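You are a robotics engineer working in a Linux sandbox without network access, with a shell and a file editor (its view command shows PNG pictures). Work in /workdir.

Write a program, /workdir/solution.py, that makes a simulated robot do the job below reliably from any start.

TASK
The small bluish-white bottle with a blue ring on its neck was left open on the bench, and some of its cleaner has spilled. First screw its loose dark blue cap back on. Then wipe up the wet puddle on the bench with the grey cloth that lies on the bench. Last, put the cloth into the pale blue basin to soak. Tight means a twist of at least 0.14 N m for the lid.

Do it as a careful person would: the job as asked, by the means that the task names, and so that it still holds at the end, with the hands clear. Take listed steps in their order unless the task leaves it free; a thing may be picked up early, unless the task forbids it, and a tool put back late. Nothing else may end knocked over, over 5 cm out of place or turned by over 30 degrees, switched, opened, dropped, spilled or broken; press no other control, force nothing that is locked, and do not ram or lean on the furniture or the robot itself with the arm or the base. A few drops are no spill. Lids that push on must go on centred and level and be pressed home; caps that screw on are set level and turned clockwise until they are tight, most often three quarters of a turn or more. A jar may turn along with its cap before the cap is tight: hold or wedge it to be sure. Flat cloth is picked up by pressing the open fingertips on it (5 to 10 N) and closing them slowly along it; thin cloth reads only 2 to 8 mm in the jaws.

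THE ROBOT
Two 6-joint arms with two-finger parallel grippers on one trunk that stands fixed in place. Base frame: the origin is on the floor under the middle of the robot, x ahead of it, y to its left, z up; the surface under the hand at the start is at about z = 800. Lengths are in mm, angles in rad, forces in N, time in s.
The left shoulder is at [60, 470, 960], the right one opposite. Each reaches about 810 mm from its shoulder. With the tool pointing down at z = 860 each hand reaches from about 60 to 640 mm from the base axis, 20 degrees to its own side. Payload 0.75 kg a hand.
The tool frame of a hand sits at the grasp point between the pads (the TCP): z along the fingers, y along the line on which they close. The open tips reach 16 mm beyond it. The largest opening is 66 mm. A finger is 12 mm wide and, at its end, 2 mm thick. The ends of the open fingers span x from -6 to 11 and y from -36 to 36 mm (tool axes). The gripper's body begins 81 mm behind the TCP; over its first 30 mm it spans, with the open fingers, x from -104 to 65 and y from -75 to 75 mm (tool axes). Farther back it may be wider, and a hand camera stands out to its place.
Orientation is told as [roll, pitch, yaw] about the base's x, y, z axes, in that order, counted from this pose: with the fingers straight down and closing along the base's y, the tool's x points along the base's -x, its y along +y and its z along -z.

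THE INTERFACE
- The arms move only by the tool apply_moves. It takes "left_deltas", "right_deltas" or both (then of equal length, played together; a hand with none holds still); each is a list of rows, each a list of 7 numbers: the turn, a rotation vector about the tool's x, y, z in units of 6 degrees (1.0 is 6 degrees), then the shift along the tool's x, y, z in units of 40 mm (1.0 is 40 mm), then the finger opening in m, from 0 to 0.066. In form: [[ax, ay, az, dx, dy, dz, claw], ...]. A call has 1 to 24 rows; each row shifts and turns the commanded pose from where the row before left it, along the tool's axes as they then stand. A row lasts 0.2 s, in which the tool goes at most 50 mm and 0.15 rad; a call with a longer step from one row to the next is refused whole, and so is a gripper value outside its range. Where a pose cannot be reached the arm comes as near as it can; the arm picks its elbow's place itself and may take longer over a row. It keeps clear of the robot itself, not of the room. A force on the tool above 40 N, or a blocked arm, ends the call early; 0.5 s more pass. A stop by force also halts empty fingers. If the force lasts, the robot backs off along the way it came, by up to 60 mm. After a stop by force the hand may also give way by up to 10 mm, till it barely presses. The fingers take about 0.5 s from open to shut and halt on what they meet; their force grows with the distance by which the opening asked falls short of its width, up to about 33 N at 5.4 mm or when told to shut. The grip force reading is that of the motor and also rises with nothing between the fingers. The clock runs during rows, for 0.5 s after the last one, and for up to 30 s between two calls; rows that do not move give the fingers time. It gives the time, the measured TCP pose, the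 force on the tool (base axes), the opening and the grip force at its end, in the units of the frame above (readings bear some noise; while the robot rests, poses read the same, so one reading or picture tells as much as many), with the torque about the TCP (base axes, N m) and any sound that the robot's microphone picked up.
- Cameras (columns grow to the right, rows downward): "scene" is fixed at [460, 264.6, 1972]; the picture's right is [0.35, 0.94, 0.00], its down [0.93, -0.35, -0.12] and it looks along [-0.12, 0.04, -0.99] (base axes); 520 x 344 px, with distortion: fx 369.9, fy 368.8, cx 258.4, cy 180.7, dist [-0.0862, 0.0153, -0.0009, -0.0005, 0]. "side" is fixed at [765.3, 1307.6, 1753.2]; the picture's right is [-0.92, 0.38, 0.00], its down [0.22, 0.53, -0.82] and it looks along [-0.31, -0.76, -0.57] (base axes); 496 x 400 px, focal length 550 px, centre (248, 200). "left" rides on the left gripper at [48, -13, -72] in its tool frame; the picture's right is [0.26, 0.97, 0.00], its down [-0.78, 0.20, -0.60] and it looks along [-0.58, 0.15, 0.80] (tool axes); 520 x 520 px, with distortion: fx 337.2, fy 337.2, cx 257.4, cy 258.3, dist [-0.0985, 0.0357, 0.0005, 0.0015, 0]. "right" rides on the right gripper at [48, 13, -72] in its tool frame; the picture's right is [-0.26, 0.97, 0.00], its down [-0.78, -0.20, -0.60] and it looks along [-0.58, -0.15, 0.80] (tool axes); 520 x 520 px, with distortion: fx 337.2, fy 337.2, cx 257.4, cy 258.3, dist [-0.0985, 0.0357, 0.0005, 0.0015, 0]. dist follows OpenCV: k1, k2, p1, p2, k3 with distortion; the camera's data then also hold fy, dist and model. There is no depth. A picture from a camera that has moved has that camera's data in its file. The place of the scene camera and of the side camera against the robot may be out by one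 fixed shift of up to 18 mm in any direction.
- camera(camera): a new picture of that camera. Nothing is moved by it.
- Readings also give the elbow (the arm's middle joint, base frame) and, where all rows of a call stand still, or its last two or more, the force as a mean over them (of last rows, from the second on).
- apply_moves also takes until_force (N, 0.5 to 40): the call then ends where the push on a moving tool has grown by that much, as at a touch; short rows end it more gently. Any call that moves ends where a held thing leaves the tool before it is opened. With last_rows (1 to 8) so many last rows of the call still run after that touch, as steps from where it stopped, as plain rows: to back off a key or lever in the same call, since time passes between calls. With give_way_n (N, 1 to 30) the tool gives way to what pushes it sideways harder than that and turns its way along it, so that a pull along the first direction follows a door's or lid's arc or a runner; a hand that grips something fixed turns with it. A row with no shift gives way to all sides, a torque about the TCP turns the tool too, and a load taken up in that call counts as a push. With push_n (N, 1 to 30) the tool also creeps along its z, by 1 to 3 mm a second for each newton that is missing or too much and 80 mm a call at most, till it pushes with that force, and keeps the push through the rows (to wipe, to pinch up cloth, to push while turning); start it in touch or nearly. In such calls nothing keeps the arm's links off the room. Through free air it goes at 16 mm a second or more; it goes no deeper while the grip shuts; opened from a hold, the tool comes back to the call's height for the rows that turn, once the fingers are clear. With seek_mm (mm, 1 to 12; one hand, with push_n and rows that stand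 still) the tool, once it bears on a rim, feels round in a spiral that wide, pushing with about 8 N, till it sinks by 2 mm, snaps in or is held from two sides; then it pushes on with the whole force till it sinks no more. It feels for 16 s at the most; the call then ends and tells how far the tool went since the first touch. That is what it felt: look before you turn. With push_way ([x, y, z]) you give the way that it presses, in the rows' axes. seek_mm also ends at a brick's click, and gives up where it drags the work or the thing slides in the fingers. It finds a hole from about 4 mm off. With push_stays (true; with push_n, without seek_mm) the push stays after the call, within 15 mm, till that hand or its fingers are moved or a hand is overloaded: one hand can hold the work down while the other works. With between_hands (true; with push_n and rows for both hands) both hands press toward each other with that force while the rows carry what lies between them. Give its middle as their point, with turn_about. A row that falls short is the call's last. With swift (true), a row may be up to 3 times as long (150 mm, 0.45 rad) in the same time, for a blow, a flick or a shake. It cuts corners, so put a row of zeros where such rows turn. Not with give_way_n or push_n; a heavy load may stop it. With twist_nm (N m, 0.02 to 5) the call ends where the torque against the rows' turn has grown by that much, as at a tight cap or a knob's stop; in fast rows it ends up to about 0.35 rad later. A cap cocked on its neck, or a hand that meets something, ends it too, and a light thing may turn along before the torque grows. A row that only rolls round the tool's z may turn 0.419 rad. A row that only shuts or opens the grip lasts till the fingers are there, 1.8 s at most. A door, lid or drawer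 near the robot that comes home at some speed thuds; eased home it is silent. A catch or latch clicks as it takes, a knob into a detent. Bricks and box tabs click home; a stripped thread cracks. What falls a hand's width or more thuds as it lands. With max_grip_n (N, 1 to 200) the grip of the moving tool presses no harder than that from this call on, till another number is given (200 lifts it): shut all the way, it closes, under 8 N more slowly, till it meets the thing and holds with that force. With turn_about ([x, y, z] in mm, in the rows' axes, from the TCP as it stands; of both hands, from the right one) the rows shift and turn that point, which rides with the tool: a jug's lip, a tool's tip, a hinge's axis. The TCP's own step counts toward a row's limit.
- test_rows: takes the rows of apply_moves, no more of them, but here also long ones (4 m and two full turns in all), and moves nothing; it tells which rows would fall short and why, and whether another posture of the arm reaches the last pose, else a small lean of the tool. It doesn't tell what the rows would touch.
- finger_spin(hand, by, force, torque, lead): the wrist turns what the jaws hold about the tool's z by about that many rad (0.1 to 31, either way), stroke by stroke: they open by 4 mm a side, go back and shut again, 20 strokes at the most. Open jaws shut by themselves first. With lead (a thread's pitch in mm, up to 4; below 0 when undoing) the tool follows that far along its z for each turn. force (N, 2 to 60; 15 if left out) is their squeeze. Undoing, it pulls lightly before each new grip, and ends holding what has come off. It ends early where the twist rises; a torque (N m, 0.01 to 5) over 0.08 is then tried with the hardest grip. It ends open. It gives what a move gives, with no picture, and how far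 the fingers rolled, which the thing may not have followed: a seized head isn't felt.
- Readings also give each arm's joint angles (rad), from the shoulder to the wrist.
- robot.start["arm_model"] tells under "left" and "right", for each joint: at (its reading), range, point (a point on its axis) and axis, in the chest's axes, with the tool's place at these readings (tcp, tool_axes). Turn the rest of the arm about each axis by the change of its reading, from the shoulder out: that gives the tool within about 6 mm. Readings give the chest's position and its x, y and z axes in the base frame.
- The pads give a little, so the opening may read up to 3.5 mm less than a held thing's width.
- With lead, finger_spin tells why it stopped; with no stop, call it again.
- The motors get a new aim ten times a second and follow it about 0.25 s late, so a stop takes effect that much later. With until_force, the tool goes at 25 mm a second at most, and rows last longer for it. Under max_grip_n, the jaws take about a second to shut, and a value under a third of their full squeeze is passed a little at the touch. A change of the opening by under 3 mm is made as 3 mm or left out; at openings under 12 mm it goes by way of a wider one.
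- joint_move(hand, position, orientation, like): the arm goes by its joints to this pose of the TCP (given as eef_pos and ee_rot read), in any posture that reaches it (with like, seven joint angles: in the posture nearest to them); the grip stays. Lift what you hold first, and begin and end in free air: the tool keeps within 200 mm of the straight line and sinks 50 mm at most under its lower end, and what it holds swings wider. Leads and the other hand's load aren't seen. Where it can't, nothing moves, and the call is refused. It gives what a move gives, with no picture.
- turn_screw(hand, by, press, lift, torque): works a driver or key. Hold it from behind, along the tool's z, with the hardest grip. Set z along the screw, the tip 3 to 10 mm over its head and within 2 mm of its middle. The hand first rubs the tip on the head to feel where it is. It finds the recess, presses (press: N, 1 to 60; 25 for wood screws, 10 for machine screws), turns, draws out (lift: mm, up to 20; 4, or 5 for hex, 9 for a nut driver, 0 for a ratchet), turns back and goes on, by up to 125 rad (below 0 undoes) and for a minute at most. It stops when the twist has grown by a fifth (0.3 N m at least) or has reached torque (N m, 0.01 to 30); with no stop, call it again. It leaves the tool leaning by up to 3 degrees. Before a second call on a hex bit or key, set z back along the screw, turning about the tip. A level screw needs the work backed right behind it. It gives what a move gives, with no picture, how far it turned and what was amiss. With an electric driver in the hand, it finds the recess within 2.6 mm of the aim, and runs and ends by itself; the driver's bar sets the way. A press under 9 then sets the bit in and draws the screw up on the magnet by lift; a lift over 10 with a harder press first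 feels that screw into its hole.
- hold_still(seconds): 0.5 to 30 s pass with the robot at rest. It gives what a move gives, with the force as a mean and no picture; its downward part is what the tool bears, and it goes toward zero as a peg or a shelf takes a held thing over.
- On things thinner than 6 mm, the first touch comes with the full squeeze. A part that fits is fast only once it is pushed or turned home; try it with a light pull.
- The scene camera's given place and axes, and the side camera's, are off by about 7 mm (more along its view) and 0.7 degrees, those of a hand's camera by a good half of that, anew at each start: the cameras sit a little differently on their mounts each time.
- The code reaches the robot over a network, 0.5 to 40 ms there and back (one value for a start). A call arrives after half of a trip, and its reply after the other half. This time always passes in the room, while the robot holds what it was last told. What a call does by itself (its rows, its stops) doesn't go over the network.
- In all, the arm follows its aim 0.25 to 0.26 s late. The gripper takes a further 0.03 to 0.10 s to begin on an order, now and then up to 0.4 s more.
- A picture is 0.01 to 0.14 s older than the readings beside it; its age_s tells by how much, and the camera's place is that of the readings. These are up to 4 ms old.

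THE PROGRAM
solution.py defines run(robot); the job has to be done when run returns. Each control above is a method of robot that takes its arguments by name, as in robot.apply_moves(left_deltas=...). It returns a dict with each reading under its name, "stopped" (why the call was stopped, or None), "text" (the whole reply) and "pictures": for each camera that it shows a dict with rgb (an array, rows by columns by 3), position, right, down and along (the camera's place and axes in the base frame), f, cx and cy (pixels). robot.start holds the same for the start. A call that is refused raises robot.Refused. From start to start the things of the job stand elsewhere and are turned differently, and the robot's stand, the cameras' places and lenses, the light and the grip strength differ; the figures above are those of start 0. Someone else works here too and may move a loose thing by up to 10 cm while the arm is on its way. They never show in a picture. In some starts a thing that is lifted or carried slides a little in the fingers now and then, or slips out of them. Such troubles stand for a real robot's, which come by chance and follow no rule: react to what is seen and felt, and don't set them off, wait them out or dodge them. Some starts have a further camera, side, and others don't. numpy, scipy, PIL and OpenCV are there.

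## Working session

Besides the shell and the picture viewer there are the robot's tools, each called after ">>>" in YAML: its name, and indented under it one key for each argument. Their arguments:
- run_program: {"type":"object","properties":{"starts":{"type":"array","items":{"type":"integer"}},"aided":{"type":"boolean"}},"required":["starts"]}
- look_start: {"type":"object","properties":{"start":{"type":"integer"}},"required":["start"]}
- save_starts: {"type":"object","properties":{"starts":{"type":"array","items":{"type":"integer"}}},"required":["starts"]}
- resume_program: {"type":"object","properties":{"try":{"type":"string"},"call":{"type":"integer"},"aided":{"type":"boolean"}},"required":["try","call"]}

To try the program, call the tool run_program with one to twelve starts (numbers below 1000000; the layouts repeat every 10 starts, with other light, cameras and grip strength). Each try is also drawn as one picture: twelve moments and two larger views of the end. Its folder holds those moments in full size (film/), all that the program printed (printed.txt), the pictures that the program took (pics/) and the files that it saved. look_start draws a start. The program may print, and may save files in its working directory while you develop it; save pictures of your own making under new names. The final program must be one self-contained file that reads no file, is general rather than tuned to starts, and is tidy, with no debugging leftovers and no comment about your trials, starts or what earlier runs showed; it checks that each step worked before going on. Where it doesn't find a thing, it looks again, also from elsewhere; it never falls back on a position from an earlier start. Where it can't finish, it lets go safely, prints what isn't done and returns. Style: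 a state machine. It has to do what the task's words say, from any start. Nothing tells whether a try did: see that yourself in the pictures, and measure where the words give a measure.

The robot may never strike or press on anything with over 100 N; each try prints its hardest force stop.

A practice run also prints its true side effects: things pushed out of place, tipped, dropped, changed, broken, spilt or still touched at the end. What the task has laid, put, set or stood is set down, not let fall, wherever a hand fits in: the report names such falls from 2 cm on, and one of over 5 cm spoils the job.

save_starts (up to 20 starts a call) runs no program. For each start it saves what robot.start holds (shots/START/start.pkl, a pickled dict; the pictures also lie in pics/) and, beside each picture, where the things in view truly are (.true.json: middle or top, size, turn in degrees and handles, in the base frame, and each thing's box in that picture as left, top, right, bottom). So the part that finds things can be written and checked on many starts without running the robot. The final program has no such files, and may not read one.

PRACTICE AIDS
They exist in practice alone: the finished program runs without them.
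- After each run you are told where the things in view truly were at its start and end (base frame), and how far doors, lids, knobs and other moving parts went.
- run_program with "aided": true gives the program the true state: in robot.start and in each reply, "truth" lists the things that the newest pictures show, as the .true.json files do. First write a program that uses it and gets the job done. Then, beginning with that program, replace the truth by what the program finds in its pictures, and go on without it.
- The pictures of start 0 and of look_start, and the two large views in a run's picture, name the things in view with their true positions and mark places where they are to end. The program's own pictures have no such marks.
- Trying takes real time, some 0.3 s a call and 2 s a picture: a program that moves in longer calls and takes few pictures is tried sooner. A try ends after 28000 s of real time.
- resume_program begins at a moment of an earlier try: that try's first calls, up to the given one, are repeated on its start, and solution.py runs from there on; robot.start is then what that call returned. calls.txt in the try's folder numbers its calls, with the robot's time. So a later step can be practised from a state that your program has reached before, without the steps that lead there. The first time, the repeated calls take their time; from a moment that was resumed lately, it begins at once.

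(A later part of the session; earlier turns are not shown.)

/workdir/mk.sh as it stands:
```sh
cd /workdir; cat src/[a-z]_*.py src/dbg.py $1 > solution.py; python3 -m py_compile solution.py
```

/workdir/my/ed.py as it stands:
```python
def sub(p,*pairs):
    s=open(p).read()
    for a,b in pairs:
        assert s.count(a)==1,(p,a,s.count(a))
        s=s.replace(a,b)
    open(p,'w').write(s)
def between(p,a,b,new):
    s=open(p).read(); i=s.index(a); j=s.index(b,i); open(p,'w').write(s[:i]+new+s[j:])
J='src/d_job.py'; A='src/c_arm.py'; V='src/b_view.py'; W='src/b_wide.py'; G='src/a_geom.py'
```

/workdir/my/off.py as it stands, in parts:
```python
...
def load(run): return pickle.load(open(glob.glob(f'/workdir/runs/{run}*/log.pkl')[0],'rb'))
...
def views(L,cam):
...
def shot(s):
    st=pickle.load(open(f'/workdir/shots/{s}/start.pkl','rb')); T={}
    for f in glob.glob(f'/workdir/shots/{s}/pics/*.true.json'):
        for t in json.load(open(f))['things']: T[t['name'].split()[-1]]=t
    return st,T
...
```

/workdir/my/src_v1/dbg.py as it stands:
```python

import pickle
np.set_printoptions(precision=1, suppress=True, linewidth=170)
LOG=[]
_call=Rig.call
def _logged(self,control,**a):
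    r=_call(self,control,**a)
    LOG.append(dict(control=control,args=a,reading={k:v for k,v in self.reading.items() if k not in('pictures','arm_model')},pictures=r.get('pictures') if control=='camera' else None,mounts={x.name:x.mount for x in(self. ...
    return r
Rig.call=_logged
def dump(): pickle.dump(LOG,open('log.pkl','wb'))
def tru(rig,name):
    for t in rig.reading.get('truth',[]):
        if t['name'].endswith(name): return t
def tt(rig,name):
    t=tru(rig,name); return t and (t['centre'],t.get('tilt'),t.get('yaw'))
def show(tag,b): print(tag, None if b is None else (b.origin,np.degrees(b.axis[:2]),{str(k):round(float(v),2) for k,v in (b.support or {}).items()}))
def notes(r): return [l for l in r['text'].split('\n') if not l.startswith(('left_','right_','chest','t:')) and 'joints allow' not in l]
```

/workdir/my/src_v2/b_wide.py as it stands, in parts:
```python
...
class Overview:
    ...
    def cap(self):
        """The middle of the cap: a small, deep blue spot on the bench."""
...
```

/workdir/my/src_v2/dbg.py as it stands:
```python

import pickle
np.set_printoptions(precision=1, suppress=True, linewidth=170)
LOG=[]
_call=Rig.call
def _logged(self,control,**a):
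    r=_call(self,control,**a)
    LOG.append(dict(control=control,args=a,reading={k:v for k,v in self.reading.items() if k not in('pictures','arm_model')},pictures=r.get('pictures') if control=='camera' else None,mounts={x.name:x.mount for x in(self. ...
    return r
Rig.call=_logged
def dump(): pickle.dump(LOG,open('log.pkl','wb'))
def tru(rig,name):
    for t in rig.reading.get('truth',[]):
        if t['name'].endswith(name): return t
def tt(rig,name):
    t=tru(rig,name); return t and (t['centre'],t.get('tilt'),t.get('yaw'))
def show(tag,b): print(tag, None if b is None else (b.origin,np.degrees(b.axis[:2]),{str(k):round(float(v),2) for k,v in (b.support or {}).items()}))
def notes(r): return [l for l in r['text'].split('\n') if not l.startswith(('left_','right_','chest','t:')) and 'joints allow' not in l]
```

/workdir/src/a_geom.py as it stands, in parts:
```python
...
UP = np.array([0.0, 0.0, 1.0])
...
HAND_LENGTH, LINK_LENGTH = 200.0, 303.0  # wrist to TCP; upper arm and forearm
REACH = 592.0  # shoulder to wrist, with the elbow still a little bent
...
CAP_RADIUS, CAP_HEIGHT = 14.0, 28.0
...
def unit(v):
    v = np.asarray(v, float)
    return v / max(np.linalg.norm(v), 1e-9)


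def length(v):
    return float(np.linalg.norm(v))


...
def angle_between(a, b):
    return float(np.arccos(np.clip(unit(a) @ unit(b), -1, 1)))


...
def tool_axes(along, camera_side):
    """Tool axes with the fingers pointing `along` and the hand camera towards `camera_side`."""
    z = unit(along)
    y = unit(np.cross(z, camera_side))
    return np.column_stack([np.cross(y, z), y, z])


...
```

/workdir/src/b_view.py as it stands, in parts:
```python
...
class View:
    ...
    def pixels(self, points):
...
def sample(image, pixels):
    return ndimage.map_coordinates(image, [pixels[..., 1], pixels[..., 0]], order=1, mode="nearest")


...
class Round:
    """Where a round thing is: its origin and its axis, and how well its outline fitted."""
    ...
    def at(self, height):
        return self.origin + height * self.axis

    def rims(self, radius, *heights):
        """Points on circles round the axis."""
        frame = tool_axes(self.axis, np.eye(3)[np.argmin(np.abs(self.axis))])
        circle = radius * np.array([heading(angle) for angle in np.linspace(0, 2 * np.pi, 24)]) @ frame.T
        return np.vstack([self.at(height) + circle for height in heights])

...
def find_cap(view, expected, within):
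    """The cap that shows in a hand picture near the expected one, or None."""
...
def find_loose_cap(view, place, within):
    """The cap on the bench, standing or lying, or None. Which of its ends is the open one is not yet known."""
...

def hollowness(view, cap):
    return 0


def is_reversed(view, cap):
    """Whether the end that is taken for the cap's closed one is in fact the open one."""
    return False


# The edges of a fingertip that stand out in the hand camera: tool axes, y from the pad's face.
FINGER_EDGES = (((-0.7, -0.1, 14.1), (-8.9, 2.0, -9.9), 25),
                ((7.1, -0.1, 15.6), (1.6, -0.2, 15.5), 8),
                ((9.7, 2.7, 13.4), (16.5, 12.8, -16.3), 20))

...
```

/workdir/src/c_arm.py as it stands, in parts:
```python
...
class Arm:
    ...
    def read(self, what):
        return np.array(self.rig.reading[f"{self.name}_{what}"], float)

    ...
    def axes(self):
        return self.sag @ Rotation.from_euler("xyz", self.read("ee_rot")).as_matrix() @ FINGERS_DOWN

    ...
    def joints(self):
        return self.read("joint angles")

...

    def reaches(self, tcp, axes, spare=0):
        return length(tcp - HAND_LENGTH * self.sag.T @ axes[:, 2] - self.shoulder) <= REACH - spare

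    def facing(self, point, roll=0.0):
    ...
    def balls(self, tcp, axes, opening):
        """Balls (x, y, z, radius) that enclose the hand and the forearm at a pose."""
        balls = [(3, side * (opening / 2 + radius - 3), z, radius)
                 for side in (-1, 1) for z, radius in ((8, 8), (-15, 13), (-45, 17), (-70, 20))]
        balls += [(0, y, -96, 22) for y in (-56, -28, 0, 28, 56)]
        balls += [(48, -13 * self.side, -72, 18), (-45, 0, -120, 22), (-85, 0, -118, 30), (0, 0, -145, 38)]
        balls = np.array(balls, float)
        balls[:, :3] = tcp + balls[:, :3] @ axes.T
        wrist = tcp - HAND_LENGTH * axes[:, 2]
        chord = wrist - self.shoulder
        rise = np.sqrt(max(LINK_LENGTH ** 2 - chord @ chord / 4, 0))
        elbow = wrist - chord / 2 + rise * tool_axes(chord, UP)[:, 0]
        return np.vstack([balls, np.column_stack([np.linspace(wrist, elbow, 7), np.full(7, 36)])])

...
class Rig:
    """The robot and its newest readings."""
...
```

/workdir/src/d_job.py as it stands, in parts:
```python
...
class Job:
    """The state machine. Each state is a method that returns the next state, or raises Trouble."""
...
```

View /workdir/my/a.png

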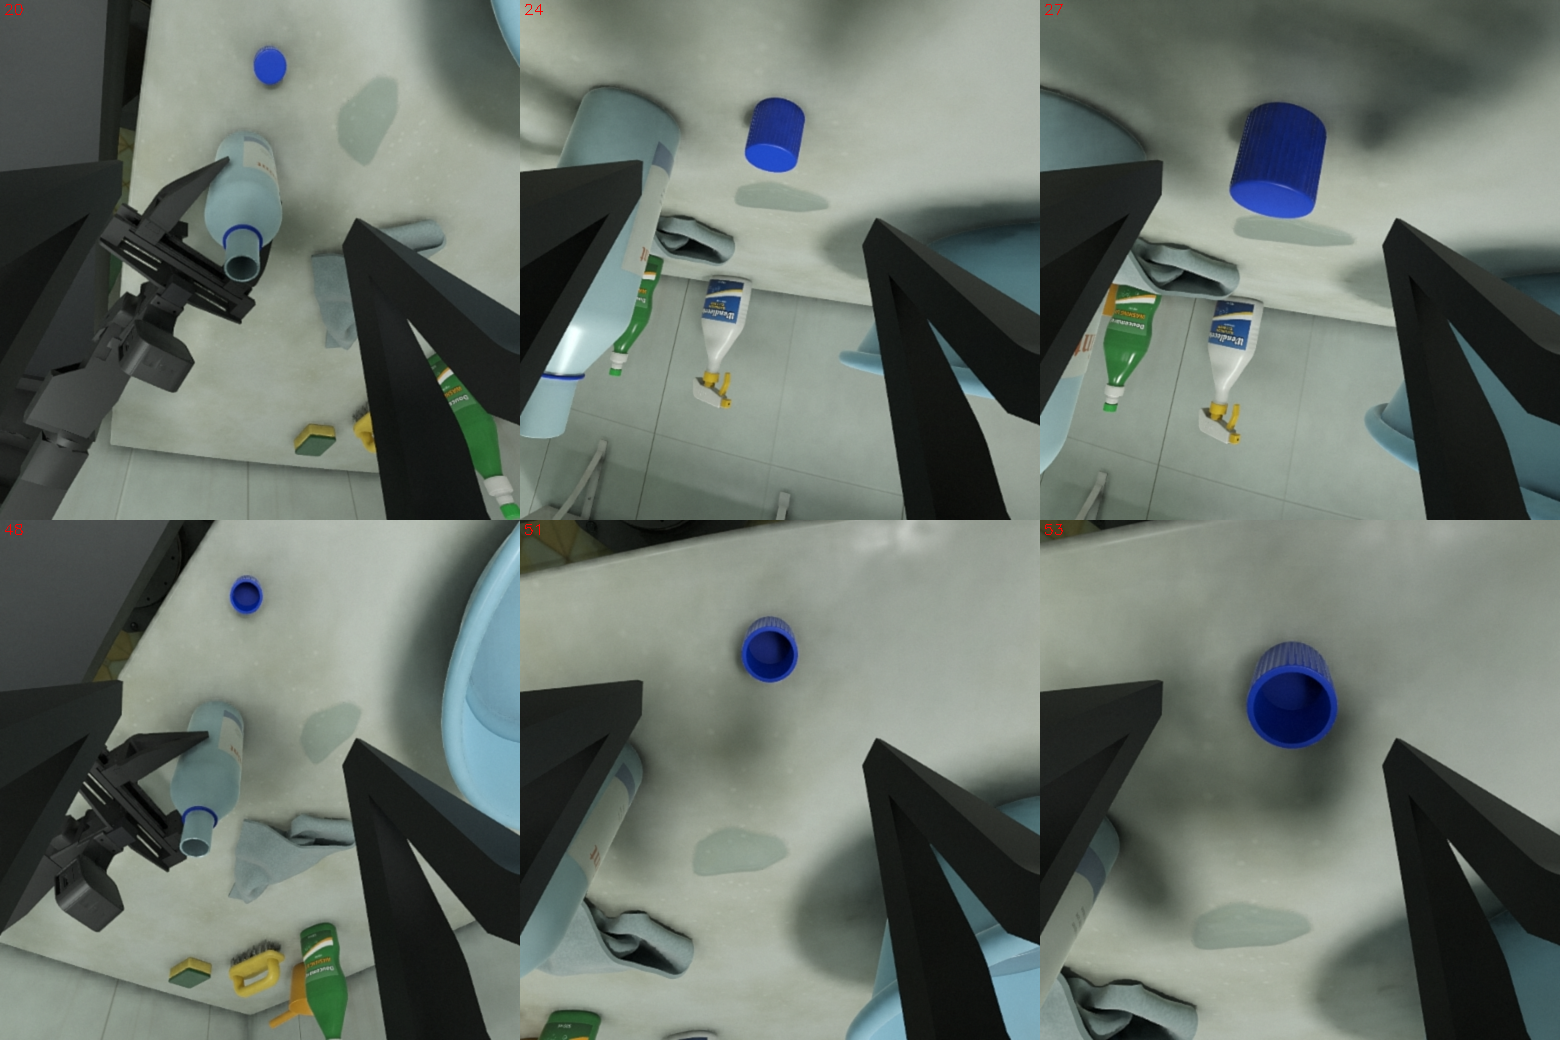

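```bash
cd /workdir && cat > my/h1.py <<'EOF'
exec(open('/workdir/my/off.py').read())
import re
def hollow(view,cap):
    end=np.sign((view.eye-cap.origin)@cap.axis)*CAP_HEIGHT/2
    b=view.rgb[...,2]
    rim=sample(b,view.pixels(cap.rims(12.3,end)))
    inner=np.array([sample(b,view.pixels(cap.rims(r,end))) for r in (5,7,9)])
    facing=abs(unit(view.eye-cap.at(end))@cap.axis)
    return facing, np.median(inner)/np.median(rim), np.percentile(inner,30)/np.median(rim), length(view.eye-cap.origin)
for run in sorted(glob.glob('runs/01[789]_*')+glob.glob('runs/02[01]_*')):
    run=run[5:]
    try: L=load(run+'/../'+run) if 0 else pickle.load(open(f'runs/{run}/log.pkl','rb'))
    except Exception as e: continue
    txt=open(f'runs/{run}/printed.txt').read()
    V={v.i:v for v in views(L,'left')}
    for m in re.finditer(r'\[(\d+)\] find_cap \(array\(\[(.*?)\]\), array\(\[(.*?)\]\)',txt):
        i=int(m[1]); 
        if i not in V: continue
        v=V[i]; T={t['name'].split()[-1]:t for t in v.e['reading'].get('truth',[])}
        o=np.array([float(x) for x in m[2].split(',')])
        if o[2]>860: continue
        c=find_loose_cap(v,o,40)
        if c is None: print(run,i,None); continue
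        c2=find_cap(v,c,30)
        print(run,i,'tilt',T.get('lid',{}).get('tilt'),'axis',c2.axis*100,np.round(hollow(v,c2),2).tolist())
EOF
python3 my/h1.py
```

```text
017_start1 19 tilt 0 axis [ 2.  11.1 99.4] [1.0, 1.04, 1.04, 350.74]
017_start1 25 tilt 0 axis [-6.3  2.1 99.8] [0.96, 1.0, 0.97, 197.67]
017_start1 27 tilt 0 axis [-6.3  0.6 99.8] [0.9, 0.96, 0.95, 128.91]
017_start2 20 tilt 0 axis [-4.8  8.8 99.5] [1.0, 1.06, 1.06, 336.27]
017_start2 23 tilt 0 axis [ 10.3 -19.1  97.6] [1.0, 1.03, 0.99, 201.08]
017_start2 25 tilt 0 axis [-5.1  0.9 99.9] [0.88, 1.02, 0.92, 119.29]
017_start4 20 tilt 0 axis [ 7.8 10.3 99.2] [1.0, 1.06, 1.06, 345.05]
017_start4 24 tilt 0 axis [-5.2  0.3 99.9] [0.96, 0.99, 0.95, 186.84]
017_start4 26 tilt 0 axis [-4.6  0.3 99.9] [0.9, 1.02, 0.96, 122.88]
017_start5 19 tilt 0 axis [ 0.5  8.  99.7] [1.0, 1.07, 1.06, 342.71]
017_start5 22 tilt 0 axis [-22.3  -3.3  97.4] [0.99, 1.0, 1.0, 197.57]
017_start5 24 tilt 0 axis [  1.5  -2.6 100. ] [0.9, 1.02, 1.01, 125.44]
017_start7 19 tilt 0 axis [-3.7  3.5 99.9] [1.0, 1.05, 1.04, 334.06]
017_start7 22 tilt 0 axis [-15.   -1.1  98.9] [1.0, 1.01, 1.0, 191.98]
017_start7 24 tilt 0 axis [ 7.3  2.4 99.7] [0.91, 1.01, 0.98, 123.76]
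018_start10 24 tilt 0 axis [ 2.9  3.3 99.9] [1.0, 1.04, 1.04, 335.47]
018_start10 27 tilt 0 axis [ 0.2 -4.8 99.9] [0.96, 1.02, 1.01, 194.08]
018_start10 29 tilt 0 axis [ 0.3 -4.5 99.9] [0.91, 1.02, 1.0, 120.07]
018_start11 27 tilt 0 axis [-4.4 13.6 99. ] [1.0, 1.08, 1.08, 355.56]
018_start11 32 tilt 0 axis [-5.7  0.6 99.8] [0.97, 1.02, 1.02, 202.86]
018_start11 34 tilt 0 axis [-5.3  1.1 99.9] [0.92, 0.99, 0.96, 130.42]
018_start12 24 tilt 0 axis [-5.4 19.2 98. ] [1.0, 1.07, 1.07, 364.96]
018_start12 28 tilt 0 axis [-4.8 -0.1 99.9] [0.96, 1.01, 1.01, 198.1]
018_start12 30 tilt 0 axis [-4.1  0.4 99.9] [0.9, 1.0, 0.96, 135.67]
018_start15 20 tilt 0 axis [-1.4  7.1 99.7] [1.0, 1.06, 1.06, 334.32]
018_start15 23 tilt 0 axis [ 2.4 -2.9 99.9] [0.96, 1.01, 1.01, 188.52]
018_start15 25 tilt 0 axis [ 2.1 -2.6 99.9] [0.91, 1.0, 0.99, 121.28]
018_start17 23 tilt 0 axis [-8.6  0.6 99.6] [1.0, 1.03, 1.02, 335.65]
018_start17 26 tilt 0 axis [ 7.8  2.6 99.7] [0.96, 1.02, 1.02, 186.36]
018_start17 28 tilt 0 axis [ 6.5  2.7 99.8] [0.9, 1.0, 0.96, 121.33]
018_start20 46 tilt 0 axis [ 0.7  3.1 99.9] [1.0, 1.05, 1.05, 342.95]
018_start20 49 tilt 0 axis [ 0.6 -5.7 99.8] [0.96, 1.01, 0.99, 198.51]
018_start20 52 tilt 0 axis [ 0.6 -5.  99.9] [0.88, 1.04, 1.01, 131.22]
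018_start26 30 tilt 0 axis [ 2.1 12.2 99.2] [1.0, 1.05, 1.04, 362.11]
018_start26 35 tilt 0 axis [-5.9 -5.6 99.7] [0.95, 1.06, 1.04, 197.94]
018_start26 37 tilt 0 axis [-3.2 -6.8 99.7] [0.89, 1.08, 0.93, 134.68]
019_start14 19 tilt 0 axis [ 3.4 13.2 99.1] [1.0, 1.06, 1.05, 346.56]
019_start14 22 tilt 0 axis [-4.3  0.9 99.9] [0.95, 1.0, 0.93, 191.47]
019_start14 24 tilt 0 axis [-5.2  0.6 99.9] [0.9, 1.01, 0.97, 124.19]
019_start15 19 tilt 0 axis [-1.6  6.7 99.8] [1.0, 1.06, 1.06, 339.31]
019_start15 22 tilt 0 axis [-23.3   0.7  97.3] [0.99, 1.0, 0.99, 191.68]
019_start15 24 tilt 0 axis [ 2.1 -2.7 99.9] [0.91, 1.0, 0.98, 118.62]
019_start18 21 tilt 0 axis [ 0.6 17.4 98.5] [1.0, 1.06, 1.06, 341.95]
019_start18 25 tilt 0 axis [ 3.1  3.6 99.9] [0.96, 1.01, 1.0, 183.56]
019_start18 28 tilt 0 axis [ 1.9  4.1 99.9] [0.89, 1.0, 0.96, 122.83]
019_start19 19 tilt 0 axis [ 5.3 15.2 98.7] [1.0, 1.05, 1.05, 346.25]
019_start19 22 tilt 0 axis [ 4.2  4.5 99.8] [0.96, 1.01, 1.01, 195.33]
019_start19 24 tilt 0 axis [ 3.3  4.1 99.9] [0.89, 1.03, 1.01, 125.51]
019_start20 20 tilt 0 axis [ 0.3  4.1 99.9] [1.0, 1.05, 1.05, 346.28]
019_start20 23 tilt 0 axis [-23.3 -10.9  96.6] [0.99, 1.01, 1.0, 201.53]
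019_start20 25 tilt 0 axis [ 0.3 -4.8 99.9] [0.91, 1.02, 0.98, 128.92]
019_start28 19 tilt 0 axis [ 0.3 17.4 98.5] [1.0, 1.07, 1.07, 349.52]
019_start28 22 tilt 0 axis [-19.7  -1.1  98. ] [1.0, 1.01, 1.01, 193.39]
019_start28 24 tilt 0 axis [ 1.7  3.8 99.9] [0.92, 1.0, 0.96, 124.96]
020_start15 20 tilt 0 axis [-7.9  2.5 99.7] [1.0, 1.06, 1.06, 338.45]
020_start15 23 tilt 0 axis [-14.9   5.6  98.7] [1.0, 1.0, 1.0, 191.74]
020_start15 25 tilt 0 axis [  1.4  -2.4 100. ] [0.91, 1.0, 0.98, 118.32]
020_start15 44 tilt 90 axis [-69.3  72.   -3.4] [0.03, 1.03, 1.02, 338.09]
020_start15 44 tilt 90 axis [-69.3  72.   -3.4] [0.03, 1.03, 1.02, 338.09]
020_start15 44 tilt 90 axis [-69.3  72.   -3.4] [0.03, 1.03, 1.02, 338.09]
020_start15 44 tilt 90 axis [-69.3  72.   -3.5] [0.03, 1.03, 1.02, 337.85]
020_start15 44 tilt 90 axis [-69.3  72.   -3.5] [0.03, 1.03, 1.02, 337.81]
020_start15 44 tilt 90 axis [-69.3  72.   -3.5] [0.03, 1.03, 1.02, 337.97]
020_start15 44 tilt 90 axis [-69.3  72.   -3.5] [0.03, 1.03, 1.02, 337.93]
020_start15 47 tilt 90 axis [-67.9  73.    8. ] [0.79, 0.98, 0.95, 185.49]
020_start19 20 tilt 0 axis [ 4.6 15.3 98.7] [1.0, 1.05, 1.04, 345.97]
020_start19 23 tilt 0 axis [-19.4  -7.2  97.8] [0.99, 1.0, 0.99, 199.9]
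020_start19 25 tilt 0 axis [ 3.5  4.3 99.8] [0.9, 1.02, 0.99, 121.52]
021_start12 22 tilt 0 axis [-5.4 19.5 97.9] [1.0, 1.06, 1.06, 366.36]
021_start12 26 tilt 0 axis [ 2.9  6.1 99.8] [0.51, 1.07, 1.07, 179.45]
021_start12 29 tilt 0 axis [ 4.3  5.6 99.8] [0.28, 1.07, 1.07, 131.1]
021_start15 20 tilt 0 axis [-1.4  6.4 99.8] [1.0, 1.06, 1.06, 338.92]
021_start15 24 tilt 0 axis [ -1.7  -2.6 100. ] [0.49, 1.08, 1.07, 189.38]
021_start15 27 tilt 0 axis [ -1.4  -2.2 100. ] [0.37, 1.06, 1.02, 116.42]
021_start15 48 tilt None axis [-8.2  4.8 99.5] [1.0, 0.65, 0.57, 331.91]
021_start15 51 tilt None axis [-16.4   2.8  98.6] [1.0, 0.55, 0.46, 192.05]
021_start15 53 tilt None axis [  1.4  -2.5 100. ] [0.91, 0.49, 0.45, 116.85]
021_start19 20 tilt 0 axis [ 4.4 14.7 98.8] [1.0, 1.06, 1.05, 345.59]
021_start19 24 tilt 0 axis [ 4.   4.9 99.8] [0.51, 1.05, 1.05, 190.54]
021_start19 27 tilt 0 axis [ 4.4  4.6 99.8] [0.3, 1.09, 1.08, 122.87]
021_start7 20 tilt 0 axis [-4.3  4.2 99.8] [1.0, 1.04, 1.04, 335.99]
021_start7 24 tilt 0 axis [ 4.7  2.1 99.9] [0.51, 1.04, 1.04, 193.16]
021_start7 27 tilt 0 axis [ 3.6  2.7 99.9] [0.37, 1.06, 0.99, 123.37]
```

```bash
cd /workdir && python3 - <<'EOF'
exec(open('my/ed.py').read())
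between(V,'def hollowness','# The edges of a fingertip','''def is_reversed(view, cap):
    """Whether the end that is taken for the cap's closed one is the open one, a dark hollow in a lighter rim."""
    facing = unit(view.eye - cap.origin) @ cap.axis
    middle, rim = (np.median(sample(view.rgb[..., 2], view.pixels(cap.rims(radius, np.sign(facing) * CAP_HEIGHT / 2))))
                   for radius in (7, CAP_RADIUS - 1.7))
    return abs(facing) > 0.35 and (middle < 0.8 * rim) == (facing > 0)


''')
sub(A,('''    def reaches(self, tcp, axes, spare=0):
        return length(tcp - HAND_LENGTH * self.sag.T @ axes[:, 2] - self.shoulder) <= REACH - spare
''','''    def elbow(self, wrist):
        chord = wrist - self.shoulder
        rise = np.sqrt(max(LINK_LENGTH ** 2 - chord @ chord / 4, 0))
        return wrist - chord / 2 + rise * tool_axes(chord, UP)[:, 0]

    def reaches(self, tcp, axes, spare=0):
        """Whether the arm is long enough for a pose, and its wrist bends far enough."""
        along = self.sag.T @ axes[:, 2]
        wrist = tcp - HAND_LENGTH * along
        return (length(wrist - self.shoulder) <= REACH - spare
                and angle_between(wrist - self.elbow(wrist), along) < self.limits[5, 1] - 0.05)
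'''),('''        chord = wrist - self.shoulder
        rise = np.sqrt(max(LINK_LENGTH ** 2 - chord @ chord / 4, 0))
        elbow = wrist - chord / 2 + rise * tool_axes(chord, UP)[:, 0]
        return np.vstack([balls, np.column_stack([np.linspace(wrist, elbow, 7), np.full(7, 36)])])''',
'''        return np.vstack([balls, np.column_stack([np.linspace(wrist, self.elbow(wrist), 7), np.full(7, 36)])])'''))
EOF
cat > my/h2.py <<'EOF'
exec(open('/workdir/my/off.py').read())
class R: pass
for run in ['017_start1','018_start11','021_start7','021_start19']:
    L=load(run); r=R(); r.start=shot(0)[0]; rig=Rig(r); E=[];B=[]
    for e in L:
        rig.reading=e['reading']
        for h in (rig.left,rig.right):
            w=h.tcp-HAND_LENGTH*h.axes[:,2]
            b=angle_between(w-h.elbow(w),h.axes[:,2])
            if h.joints[5]>1.7: E.append(b-h.joints[5]); B.append((h.joints[5],h.name[0],e['control'][:5]))
    print(run,np.round(np.percentile(E,[0,10,50,90,100]),3).tolist(),sorted(set(B))[-6:])
EOF
python3 my/h2.py
```

```text
017_start1 [0.002, 0.004, 0.009, 0.01, 0.011] [(np.float64(1.906), 'r', 'apply'), (np.float64(1.908), 'r', 'apply'), (np.float64(1.908), 'r', 'camer'), (np.float64(1.908), 'r', 'joint'), (np.float64(2.002), 'l', 'apply'), (np.float64(2.002), 'l', 'camer')]
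018_start11 [0.0, 0.008, 0.009, 0.011, 0.011] [(np.float64(1.911), 'r', 'camer'), (np.float64(1.911), 'r', 'joint'), (np.float64(1.977), 'l', 'apply'), (np.float64(1.977), 'l', 'camer'), (np.float64(2.019), 'r', 'camer'), (np.float64(2.019), 'r', 'joint')]
021_start7 [-0.012, 0.002, 0.009, 0.009, 0.01] [(np.float64(2.187), 'l', 'apply'), (np.float64(2.187), 'r', 'camer'), (np.float64(2.187), 'r', 'joint'), (np.float64(2.192), 'l', 'apply'), (np.float64(2.194), 'l', 'apply'), (np.float64(2.196), 'l', 'apply')]
021_start19 [0.002, 0.003, 0.008, 0.01, 0.011] [(np.float64(1.902), 'r', 'camer'), (np.float64(1.902), 'r', 'joint'), (np.float64(2.183), 'l', 'apply'), (np.float64(2.192), 'l', 'apply'), (np.float64(2.194), 'l', 'apply'), (np.float64(2.196), 'l', 'apply')]
```

```bash
cd /workdir && cat my/wrap.py > my/f1.py && cat >> my/f1.py <<'EOF'
def run(robot):
    job=Job(robot); cg=job.cap_grip; lc=Job.lift_cap; N=[0]
    def grip(cap): return cg(Round(cap.origin,-cap.axis)) if N[0]==0 else cg(cap)
    def lift_cap():
        if N[0]==0: job.cap_in_hand.axis=-job.cap_in_hand.axis
        N[0]+=1
        print('in hand',job.cap_in_hand.axis*100)
        return lc(job)
    job.cap_grip=grip; job.lift_cap=lift_cap
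    try: job.run()
    finally: dump()
EOF
sh mk.sh my/f1.py
```

```text
(no output)
```

>>> run_program:
  starts: [15,19,12,7]
  aided: true

```text
start 15: the program ran to its end; ended at 244 s after 150 calls; force stops 0; side effects: none; picture: runs/022_start15/film.png
truly, at the start (base frame, mm): tile wash bottle middle [314.0, 76.0, 891.0], turned 118.0 degrees; square grey cloth middle [519.0, -43.0, 818.0], its own corners [[547.0, 30.0, 803.0], [478.0, -51.0, 803.0], [532.0, -192.0, 803.0], [433.0, -22.0, 804.0]], 33% lying open; pale blue basin middle [511.0, 402.0, 866.0], turned -91.0 degrees; lid middle [310.0, 170.0, 814.0], turned -90.0 degrees
truly, at the end (base frame, mm): tile wash bottle middle [292.0, 60.0, 891.0], turned 117.0 degrees; square grey cloth middle [515.0, 399.0, 829.0], its own corners [[482.0, 406.0, 806.0], [508.0, 362.0, 819.0], [511.0, 348.0, 807.0], [440.0, 370.0, 830.0]], 22% lying open; pale blue basin middle [511.0, 402.0, 866.0], turned -91.0 degrees; lid middle [292.0, 60.0, 972.0], turned 179.0 degrees
truly, parts that move: green bench drawer slides from 0 (shut) to 330 (open) mm: 0 at the start, 0 to 0 on the way, 0 at the end; yellow bench drawer slides from 0 (shut) to 330 (open) mm: 0 at the start, 0 to 0 on the way, 0 at the end; spray bottle trigger turns from 0 (shut) to 20 (open) degrees: -0 at the start, -0 to -0 on the way, -0 at the end; blue bench drawer slides from 0 (shut) to 330 (open) mm: 0 at the start, 0 to 0 on the way, 0 at the end
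d [1.  0.4 6.2] [0.3 0.9] 26.7  off [-0.  -0.1 10.3] sup 0.86 true [ 0.   0.  10.2] 0 1
  true ([315.0, 77.0, 892.0], 0, 118.0) ([315.0, 76.0, 976.0], 0, 91.0) ([519.0, -43.0, 818.0], None, None)
== tighten t=139.8 call=94
  [97] twist 0.083 j6 1.51 z 980.9 
  [98] twist 0.102 j6 -0.89 z 978.9 
  [99] twist -0.159 j6 -2.37 z 977.7 stopped in row 16 (left hand): the torque grew by the amount
  [100] twist 0.298 j6 -2.38 z 977.8 
  [101] twist 0.322 j6 -2.41 z 977.7 
  [102] twist 0.381 j6 -2.44 z 977.7 
  [105] find_cap (array([319.3,  83. , 972.8]), array([-3.3, -0.5]), {'body': 0.96, 'all': 0.96})
  turned 4.736000000000001
  true ([315.0, 77.0, 892.0], 0, 119.0) ([315.0, 77.0, 972.0], 0, -179.0) ([519.0, -43.0, 818.0], None, None)
== release_bottle t=164.8 call=108
== slide_bottle t=164.8 call=108 [295.1  67.4 800. ]
  true ([293.0, 61.0, 891.0], 0, 118.0) ([293.0, 61.0, 972.0], 0, -179.0) ([519.0, -43.0, 818.0], None, None)
  true ([292.0, 60.0, 891.0], 0, 117.0) ([292.0, 60.0, 972.0], 0, 179.0) ([519.0, -43.0, 818.0], None, None)
== survey t=175.8 call=115
  seen basin [513.2 401.8] bottle [299.3  63.8] cap [280.7 213.2]* cloth [519.5 -40.6] puddle [428.3 152.5] [17.5 13.8] [23.3 13.5] [21.2 14.5] [15.5 13.8]
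== pick_cloth t=175.8 call=116
  [127] cloth [ 491.1   -4.6 1038.5] 19.8
  true ([292.0, 60.0, 891.0], 0, 117.0) ([292.0, 60.0, 972.0], 0, 179.0) ([498.0, -23.0, 1010.0], None, None)
== wipe t=196.8 call=127
  [129] cloth [ 463.2  120.8 1035.1] 18.9
  [132] cloth [465.1 122.9 835.9] 18.7
  [139] cloth [ 400.9  171.1 1045.9] 18.9
  true ([292.0, 60.0, 891.0], 0, 117.0) ([292.0, 60.0, 972.0], 0, 179.0) ([398.0, 159.0, 1009.0], None, None)
== inspect t=226.6 call=139
  [141] cloth [ 513.4  400.3 1170.3] 16.6
  seen basin [513.2 401.8] bottle [299.3  63.8] cap [280.7 213.2]* cloth [519.5 -40.6] puddle [428.3 152.5] [17.5 13.8] [23.3 13.5] [21.2 14.5] [15.5 13.8]
  true ([292.0, 60.0, 891.0], 0, 117.0) ([292.0, 60.0, 972.0], 0, 179.0) ([521.0, 394.0, 1133.0], None, None)
== soak t=230.8 call=142
  seen basin [513.2 401.8] bottle [299.3  63.8] cap [280.7 213.2]* cloth [519.5 -40.6] puddle [428.3 152.5] [17.5 13.8] [23.3 13.5] [21.2 14.5] [15.5 13.8]
  true ([292.0, 60.0, 891.0], 0, 117.0) ([292.0, 60.0, 972.0], 0, 179.0) ([515.0, 399.0, 829.0], None, None)
== survey t=243.9 call=149
  seen basin [513.3 401.9] bottle [296.8  63.8] cap [280.7 213.2]* cloth [517.  417.3] puddle [428.3 152.5] [17.5 13.8] [23.3 13.5] [21.2 14.5] [15.5 13.8]
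The job is done.

start 19: the program ran to its end; ended at 285 s after 185 calls; force stops 0; side effects: none; picture: runs/022_start19/film.png
truly, at the start (base frame, mm): tile wash bottle middle [328.0, 17.0, 891.0], turned 3.0 degrees; square grey cloth middle [569.0, -43.0, 818.0], its own corners [[597.0, 30.0, 803.0], [528.0, -51.0, 803.0], [582.0, -192.0, 803.0], [483.0, -22.0, 804.0]], 33% lying open; pale blue basin middle [464.0, 461.0, 866.0], turned 179.0 degrees; lid middle [360.0, 170.0, 814.0], turned -90.0 degrees
truly, at the end (base frame, mm): tile wash bottle middle [329.0, 16.0, 891.0], turned 6.0 degrees; square grey cloth middle [482.0, 471.0, 829.0], its own corners [[403.0, 459.0, 807.0], [466.0, 443.0, 819.0], [478.0, 418.0, 807.0], [417.0, 449.0, 818.0]], 20% lying open; pale blue basin middle [464.0, 461.0, 866.0], turned 179.0 degrees
truly, parts that move: yellow bench drawer slides from 0 (shut) to 330 (open) mm: 0 at the start, 0 to 0 on the way, 0 at the end; green bench drawer slides from 0 (shut) to 330 (open) mm: 0 at the start, 0 to 0 on the way, 0 at the end; spray bottle trigger turns from 0 (shut) to 20 (open) degrees: -0 at the start, -0 to -0 on the way, -0 at the end
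 11.4] [-1.4  0.3] 26.1  off [-0.9 -0.1  6.8] sup 0.91 true [-1.   1.   5.2] 0 2
  [127] in hand [-0.6  0.2 11.2] [-1.  0.] 26.1  off [0.5 0.2 5.4] sup 0.87 true [0.  0.  4.2] 0 2
  true ([309.0, 40.0, 892.0], 0, 3.0) ([309.0, 40.0, 976.0], 0, -9.0) ([569.0, -43.0, 818.0], None, None)
== tighten t=183.1 call=129
  [132] twist 0.026 j6 1.49 z 987.3 
  [133] twist 0.004 j6 -0.91 z 985.5 
  [134] twist -0.250 j6 -2.44 z 984.3 stopped in row 16 (left hand): the torque grew by the amount
  [135] twist 0.141 j6 -2.45 z 984.3 
  [136] twist 0.519 j6 -2.46 z 984.3 
  [139] find_cap (array([306.5,  41.9, 973.9]), array([-3.6, -1.3]), {'body': 0.95, 'all': 0.95})
  turned 4.743999999999999
  true ([309.0, 40.0, 891.0], 0, 3.0) ([309.0, 40.0, 972.0], 0, 81.0) ([569.0, -43.0, 818.0], None, None)
== release_bottle t=206.9 call=142
== slide_bottle t=206.9 call=142 [324.4  14.8 800. ]
  true ([328.0, 17.0, 892.0], 0, 4.0) ([328.0, 16.0, 973.0], 0, 82.0) ([569.0, -43.0, 818.0], None, None)
  true ([329.0, 16.0, 891.0], 0, 6.0) None ([569.0, -43.0, 818.0], None, None)
== survey t=217.7 call=149
  seen basin [471.  473.2] bottle [332.3  25.1] cap [295.8 223.8]* cloth [569.4 -38.1] puddle [476.4 162.2] [11.7 -4.8] [ 9.  10.1] [10.4 10.8] [ 9.8 11.4] [ 4.5 -4. ]
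== pick_cloth t=217.7 call=150
  [161] cloth [ 525.4    7.9 1041. ] 16.5
  true ([329.0, 16.0, 891.0], 0, 6.0) ([329.0, 16.0, 972.0], 0, 84.0) ([538.0, -15.0, 1011.0], None, None)
== wipe t=238.2 call=161
  [163] cloth [ 516.1  128.3 1032.5] 16.2
  [166] cloth [519.3 131.2 837.8] 16.2
  [173] cloth [ 442.6  185.9 1045.4] 16.2
  true ([329.0, 16.0, 891.0], 0, 6.0) ([329.0, 16.0, 972.0], 0, 84.0) ([453.0, 175.0, 1008.0], None, None)
== inspect t=268.3 call=173
  [175] cloth [ 466.1  473.4 1180.5] 15.6
  seen basin [471.  473.2] bottle [332.3  25.1] cap [295.8 223.8]* cloth [569.4 -38.1] puddle [476.4 162.2] [11.7 -4.8] [ 9.  10.1] [10.4 10.8] [ 9.8 11.4] [ 4.5 -4. ]
  true ([329.0, 16.0, 891.0], 0, 6.0) None ([476.0, 469.0, 1141.0], None, None)
== soak t=272.2 call=176
  seen basin [471.  473.2] bottle [332.3  25.1] cap [295.8 223.8]* cloth [569.4 -38.1] puddle [476.4 162.2] [11.7 -4.8] [ 9.  10.1] [10.4 10.8] [ 9.8 11.4] [ 4.5 -4. ]
  true ([329.0, 16.0, 891.0], 0, 6.0) None ([482.0, 471.0, 829.0], None, None)
== survey t=285.2 call=184
  seen basin [471.  473.2] bottle [329.8  25.1] cap [295.8 223.8]* cloth [482.5 494.9] puddle [476.4 162.2] [11.7 -4.8] [ 9.  10.1] [10.4 10.8] [ 9.8 11.4] [ 4.5 -4. ]
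The job is done.

start 12: the program ran to its end; ended at 245 s after 159 calls; force stops 0; side effects: none; picture: runs/022_start12/film.png
truly, at the start (base frame, mm): tile wash bottle middle [300.0, 9.0, 891.0], turned -25.0 degrees; square grey cloth middle [519.0, -93.0, 818.0], its own corners [[547.0, -20.0, 803.0], [478.0, -101.0, 803.0], [532.0, -242.0, 803.0], [433.0, -72.0, 804.0]], 33% lying open; pale blue basin middle [441.0, 473.0, 866.0], turned -114.0 degrees; lid middle [310.0, 120.0, 814.0], turned -90.0 degrees
truly, at the end (base frame, mm): tile wash bottle middle [286.0, -1.0, 891.0], turned -24.0 degrees; square grey cloth middle [437.0, 452.0, 826.0], its own corners [[338.0, 449.0, 807.0], [450.0, 416.0, 818.0], [425.0, 378.0, 807.0], [372.0, 417.0, 814.0]], 27% lying open; pale blue basin middle [441.0, 473.0, 866.0], turned -114.0 degrees
truly, parts that move: spray bottle trigger turns from 0 (shut) to 20 (open) degrees: -0 at the start, -0 to -0 on the way, -0 at the end
 6. ] [ 2.2 -0. ] 26.5  off [-0.5 -1.   9.4] sup 0.84 true [-1.  -1.   8.2] 0 2
  [102] in hand [0.8 0.2 6. ] [ 2.1 -0.1] 26.5  off [ 0.  -0.3  7. ] sup 0.83 true [0.  0.  5.2] 0 2
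  true ([283.0, 37.0, 892.0], 0, -25.0) ([283.0, 37.0, 976.0], 0, 6.0) ([519.0, -93.0, 818.0], None, None)
== tighten t=142.8 call=104
  [107] twist 0.112 j6 1.54 z 978.4 
  [108] twist 0.024 j6 -0.86 z 976.6 
  [109] twist -0.325 j6 -2.40 z 975.5 stopped in row 16 (left hand): the torque grew by the amount
  [110] twist 0.187 j6 -2.40 z 975.6 
  [111] twist 0.392 j6 -2.42 z 975.5 
  [114] find_cap (array([282.8,  29. , 970.3]), array([-4.1, -0.2]), {'body': 0.94, 'all': 0.94})
  turned 4.760999999999999
  true ([284.0, 36.0, 891.0], 0, -25.0) ([284.0, 37.0, 972.0], 0, 95.0) ([519.0, -93.0, 818.0], None, None)
== release_bottle t=166.6 call=117
== slide_bottle t=166.6 call=117 [283.6 -11.9 800. ]
  true ([286.0, -1.0, 892.0], 0, -24.0) ([286.0, -2.0, 973.0], 0, 96.0) ([519.0, -93.0, 818.0], None, None)
  true ([286.0, -1.0, 891.0], 0, -24.0) None ([519.0, -93.0, 818.0], None, None)
== survey t=177.6 call=124
  seen basin [426.  459.1] bottle [277.3 -12.2] cap [330.8 141.5]* cloth [505.2 -97.6] puddle [410.8  93.1] [ 22.4 -17. ] [ -3.7 -22.4] [ -3.3 -23. ] [ 12.9 -16.6]
== pick_cloth t=177.6 call=125
  [136] cloth [ 470.3  -50.2 1042.1] 15.9
  true ([286.0, -1.0, 891.0], 0, -24.0) ([286.0, -1.0, 972.0], 0, 96.0) ([482.0, -66.0, 1013.0], None, None)
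== wipe t=198.9 call=136
  [138] cloth [ 442.1   55.4 1031.4] 15.6
  [141] cloth [443.2  55.8 830.6] 15.3
  [148] cloth [ 384.7  121.1 1046.7] 15.3
  true ([286.0, -1.0, 891.0], 0, -24.0) ([286.0, -1.0, 972.0], 0, 96.0) ([386.0, 112.0, 1014.0], None, None)
== inspect t=229.0 call=148
  [150] cloth [ 418.8  463.7 1176.3] 14.8
  seen basin [426.  459.1] bottle [277.3 -12.2] cap [330.8 141.5]* cloth [505.2 -97.6] puddle [410.8  93.1] [ 22.4 -17. ] [ -3.7 -22.4] [ -3.3 -23. ] [ 12.9 -16.6]
  true ([286.0, -1.0, 891.0], 0, -24.0) None ([427.0, 453.0, 1139.0], None, None)
== soak t=233.2 call=151
  seen basin [426.  459.1] bottle [277.3 -12.2] cap [330.8 141.5]* cloth [505.2 -97.6] puddle [410.8  93.1] [ 22.4 -17. ] [ -3.7 -22.4] [ -3.3 -23. ] [ 12.9 -16.6]
  true ([286.0, -1.0, 891.0], 0, -24.0) None ([437.0, 452.0, 826.0], None, None)
== survey t=245.3 call=158
  seen basin [426.2 459. ] bottle [277.3 -12.2] cap [330.8 141.5]* cloth [420.  436.8] puddle [410.8  93.1] [ 22.4 -17. ] [ -3.7 -22.4] [ -3.3 -23. ] [ 12.9 -16.6]
The job is done.

start 7: the program ran to its end; ended at 257 s after 157 calls; force stops 0; side effects: none; picture: runs/022_start7/film.png
truly, at the start (base frame, mm): tile wash bottle middle [381.0, -53.0, 891.0], turned -21.0 degrees; square grey cloth middle [519.0, -93.0, 818.0], its own corners [[547.0, -20.0, 803.0], [478.0, -101.0, 803.0], [532.0, -243.0, 803.0], [433.0, -72.0, 804.0]], 33% lying open; pale blue basin middle [426.0, 436.0, 866.0], turned -175.0 degrees; lid middle [310.0, 120.0, 814.0], turned -90.0 degrees
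truly, at the end (base frame, mm): tile wash bottle middle [383.0, -54.0, 891.0], turned -21.0 degrees; square grey cloth middle [460.0, 438.0, 829.0], its own corners [[339.0, 465.0, 807.0], [478.0, 392.0, 811.0], [482.0, 397.0, 807.0], [419.0, 396.0, 807.0]], 25% lying open; pale blue basin middle [426.0, 436.0, 866.0], turned -175.0 degrees
truly, parts that move: spray bottle trigger turns from 0 (shut) to 20 (open) degrees: -0 at the start, -0 to -0 on the way, -0 at the end
 hand [-0.2  0.1  7.9] [ 1.2 -1.1] 26.3  off [-1.5 -1.7  8.2] sup 0.82 true [-3.  -2.   7.2] 1 1
  [100] in hand [-0.2  0.1  8. ] [ 0.8 -1. ] 26.3  off [-0.3  0.7  3.5] sup 0.81 true [-1.   1.   3.2] 1 1
  true ([331.0, 50.0, 892.0], 0, -22.0) ([331.0, 51.0, 976.0], 1, -132.0) ([519.0, -93.0, 818.0], None, None)
== tighten t=153.4 call=102
  [105] twist 0.040 j6 1.50 z 986.6 
  [106] twist 0.136 j6 -0.91 z 984.8 
  [107] twist -0.257 j6 -2.45 z 983.4 stopped in row 17 (left hand): the torque grew by the amount
  [108] twist 0.112 j6 -2.46 z 983.3 
  [109] twist 0.462 j6 -2.47 z 983.1 
  [112] find_cap (array([331.3,  55.7, 974.5]), array([-3. , -0.6]), {'body': 0.95, 'all': 0.95})
  turned 4.7589999999999995
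  true ([331.0, 50.0, 892.0], 0, -22.0) ([331.0, 50.0, 973.0], 0, -42.0) ([519.0, -93.0, 818.0], None, None)
== release_bottle t=177.5 call=115
== slide_bottle t=177.5 call=115 [380.4 -51.9 800. ]
  true ([383.0, -55.0, 892.0], 0, -21.0) ([383.0, -55.0, 973.0], 0, -42.0) ([519.0, -93.0, 818.0], None, None)
  true ([383.0, -54.0, 891.0], 0, -21.0) None ([519.0, -93.0, 818.0], None, None)
== survey t=190.5 call=122
  seen basin [439.3 442.7] bottle [389.3 -51.3] cap [325.  144.4]* cloth [522.7 -88. ] puddle [429.  105.9] [14.5 15.4] [24.8 25.1] [9.1 5.5] [ 6.2 12.1]
== pick_cloth t=190.5 call=123
  [134] cloth [ 509.9   -3.1 1040.1] 14.6
  true ([383.0, -54.0, 891.0], 0, -21.0) ([383.0, -54.0, 972.0], 0, -42.0) ([513.0, -45.0, 1004.0], None, None)
== wipe t=210.7 call=134
  [136] cloth [ 465.7   70.4 1034.1] 13.8
  [139] cloth [466.4  68.  835.4] 13.7
  [146] cloth [ 401.3  133.4 1048.9] 13.7
  true ([383.0, -54.0, 891.0], 0, -21.0) ([383.0, -54.0, 972.0], 0, -42.0) ([417.0, 106.0, 1000.0], None, None)
== inspect t=240.8 call=146
  [148] cloth [ 433.2  445.9 1174.9] 12.7
  seen basin [439.3 442.7] bottle [389.3 -51.3] cap [325.  144.4]* cloth [522.7 -88. ] puddle [429.  105.9] [14.5 15.4] [24.8 25.1] [9.1 5.5] [ 6.2 12.1]
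  true ([383.0, -54.0, 891.0], 0, -21.0) None ([455.0, 438.0, 1124.0], None, None)
== soak t=244.8 call=149
  seen basin [439.3 442.7] bottle [389.3 -51.3] cap [325.  144.4]* cloth [522.7 -88. ] puddle [429.  105.9] [14.5 15.4] [24.8 25.1] [9.1 5.5] [ 6.2 12.1]
  true ([383.0, -54.0, 891.0], 0, -21.0) None ([460.0, 438.0, 829.0], None, None)
== survey t=256.9 call=156
  seen basin [439.3 442.7] bottle [386.8 -51.3] cap [325.  144.4]* cloth [448.6 459.6] puddle [429.  105.9] [14.5 15.4] [24.8 25.1] [9.1 5.5] [ 6.2 12.1]
The job is done.
```

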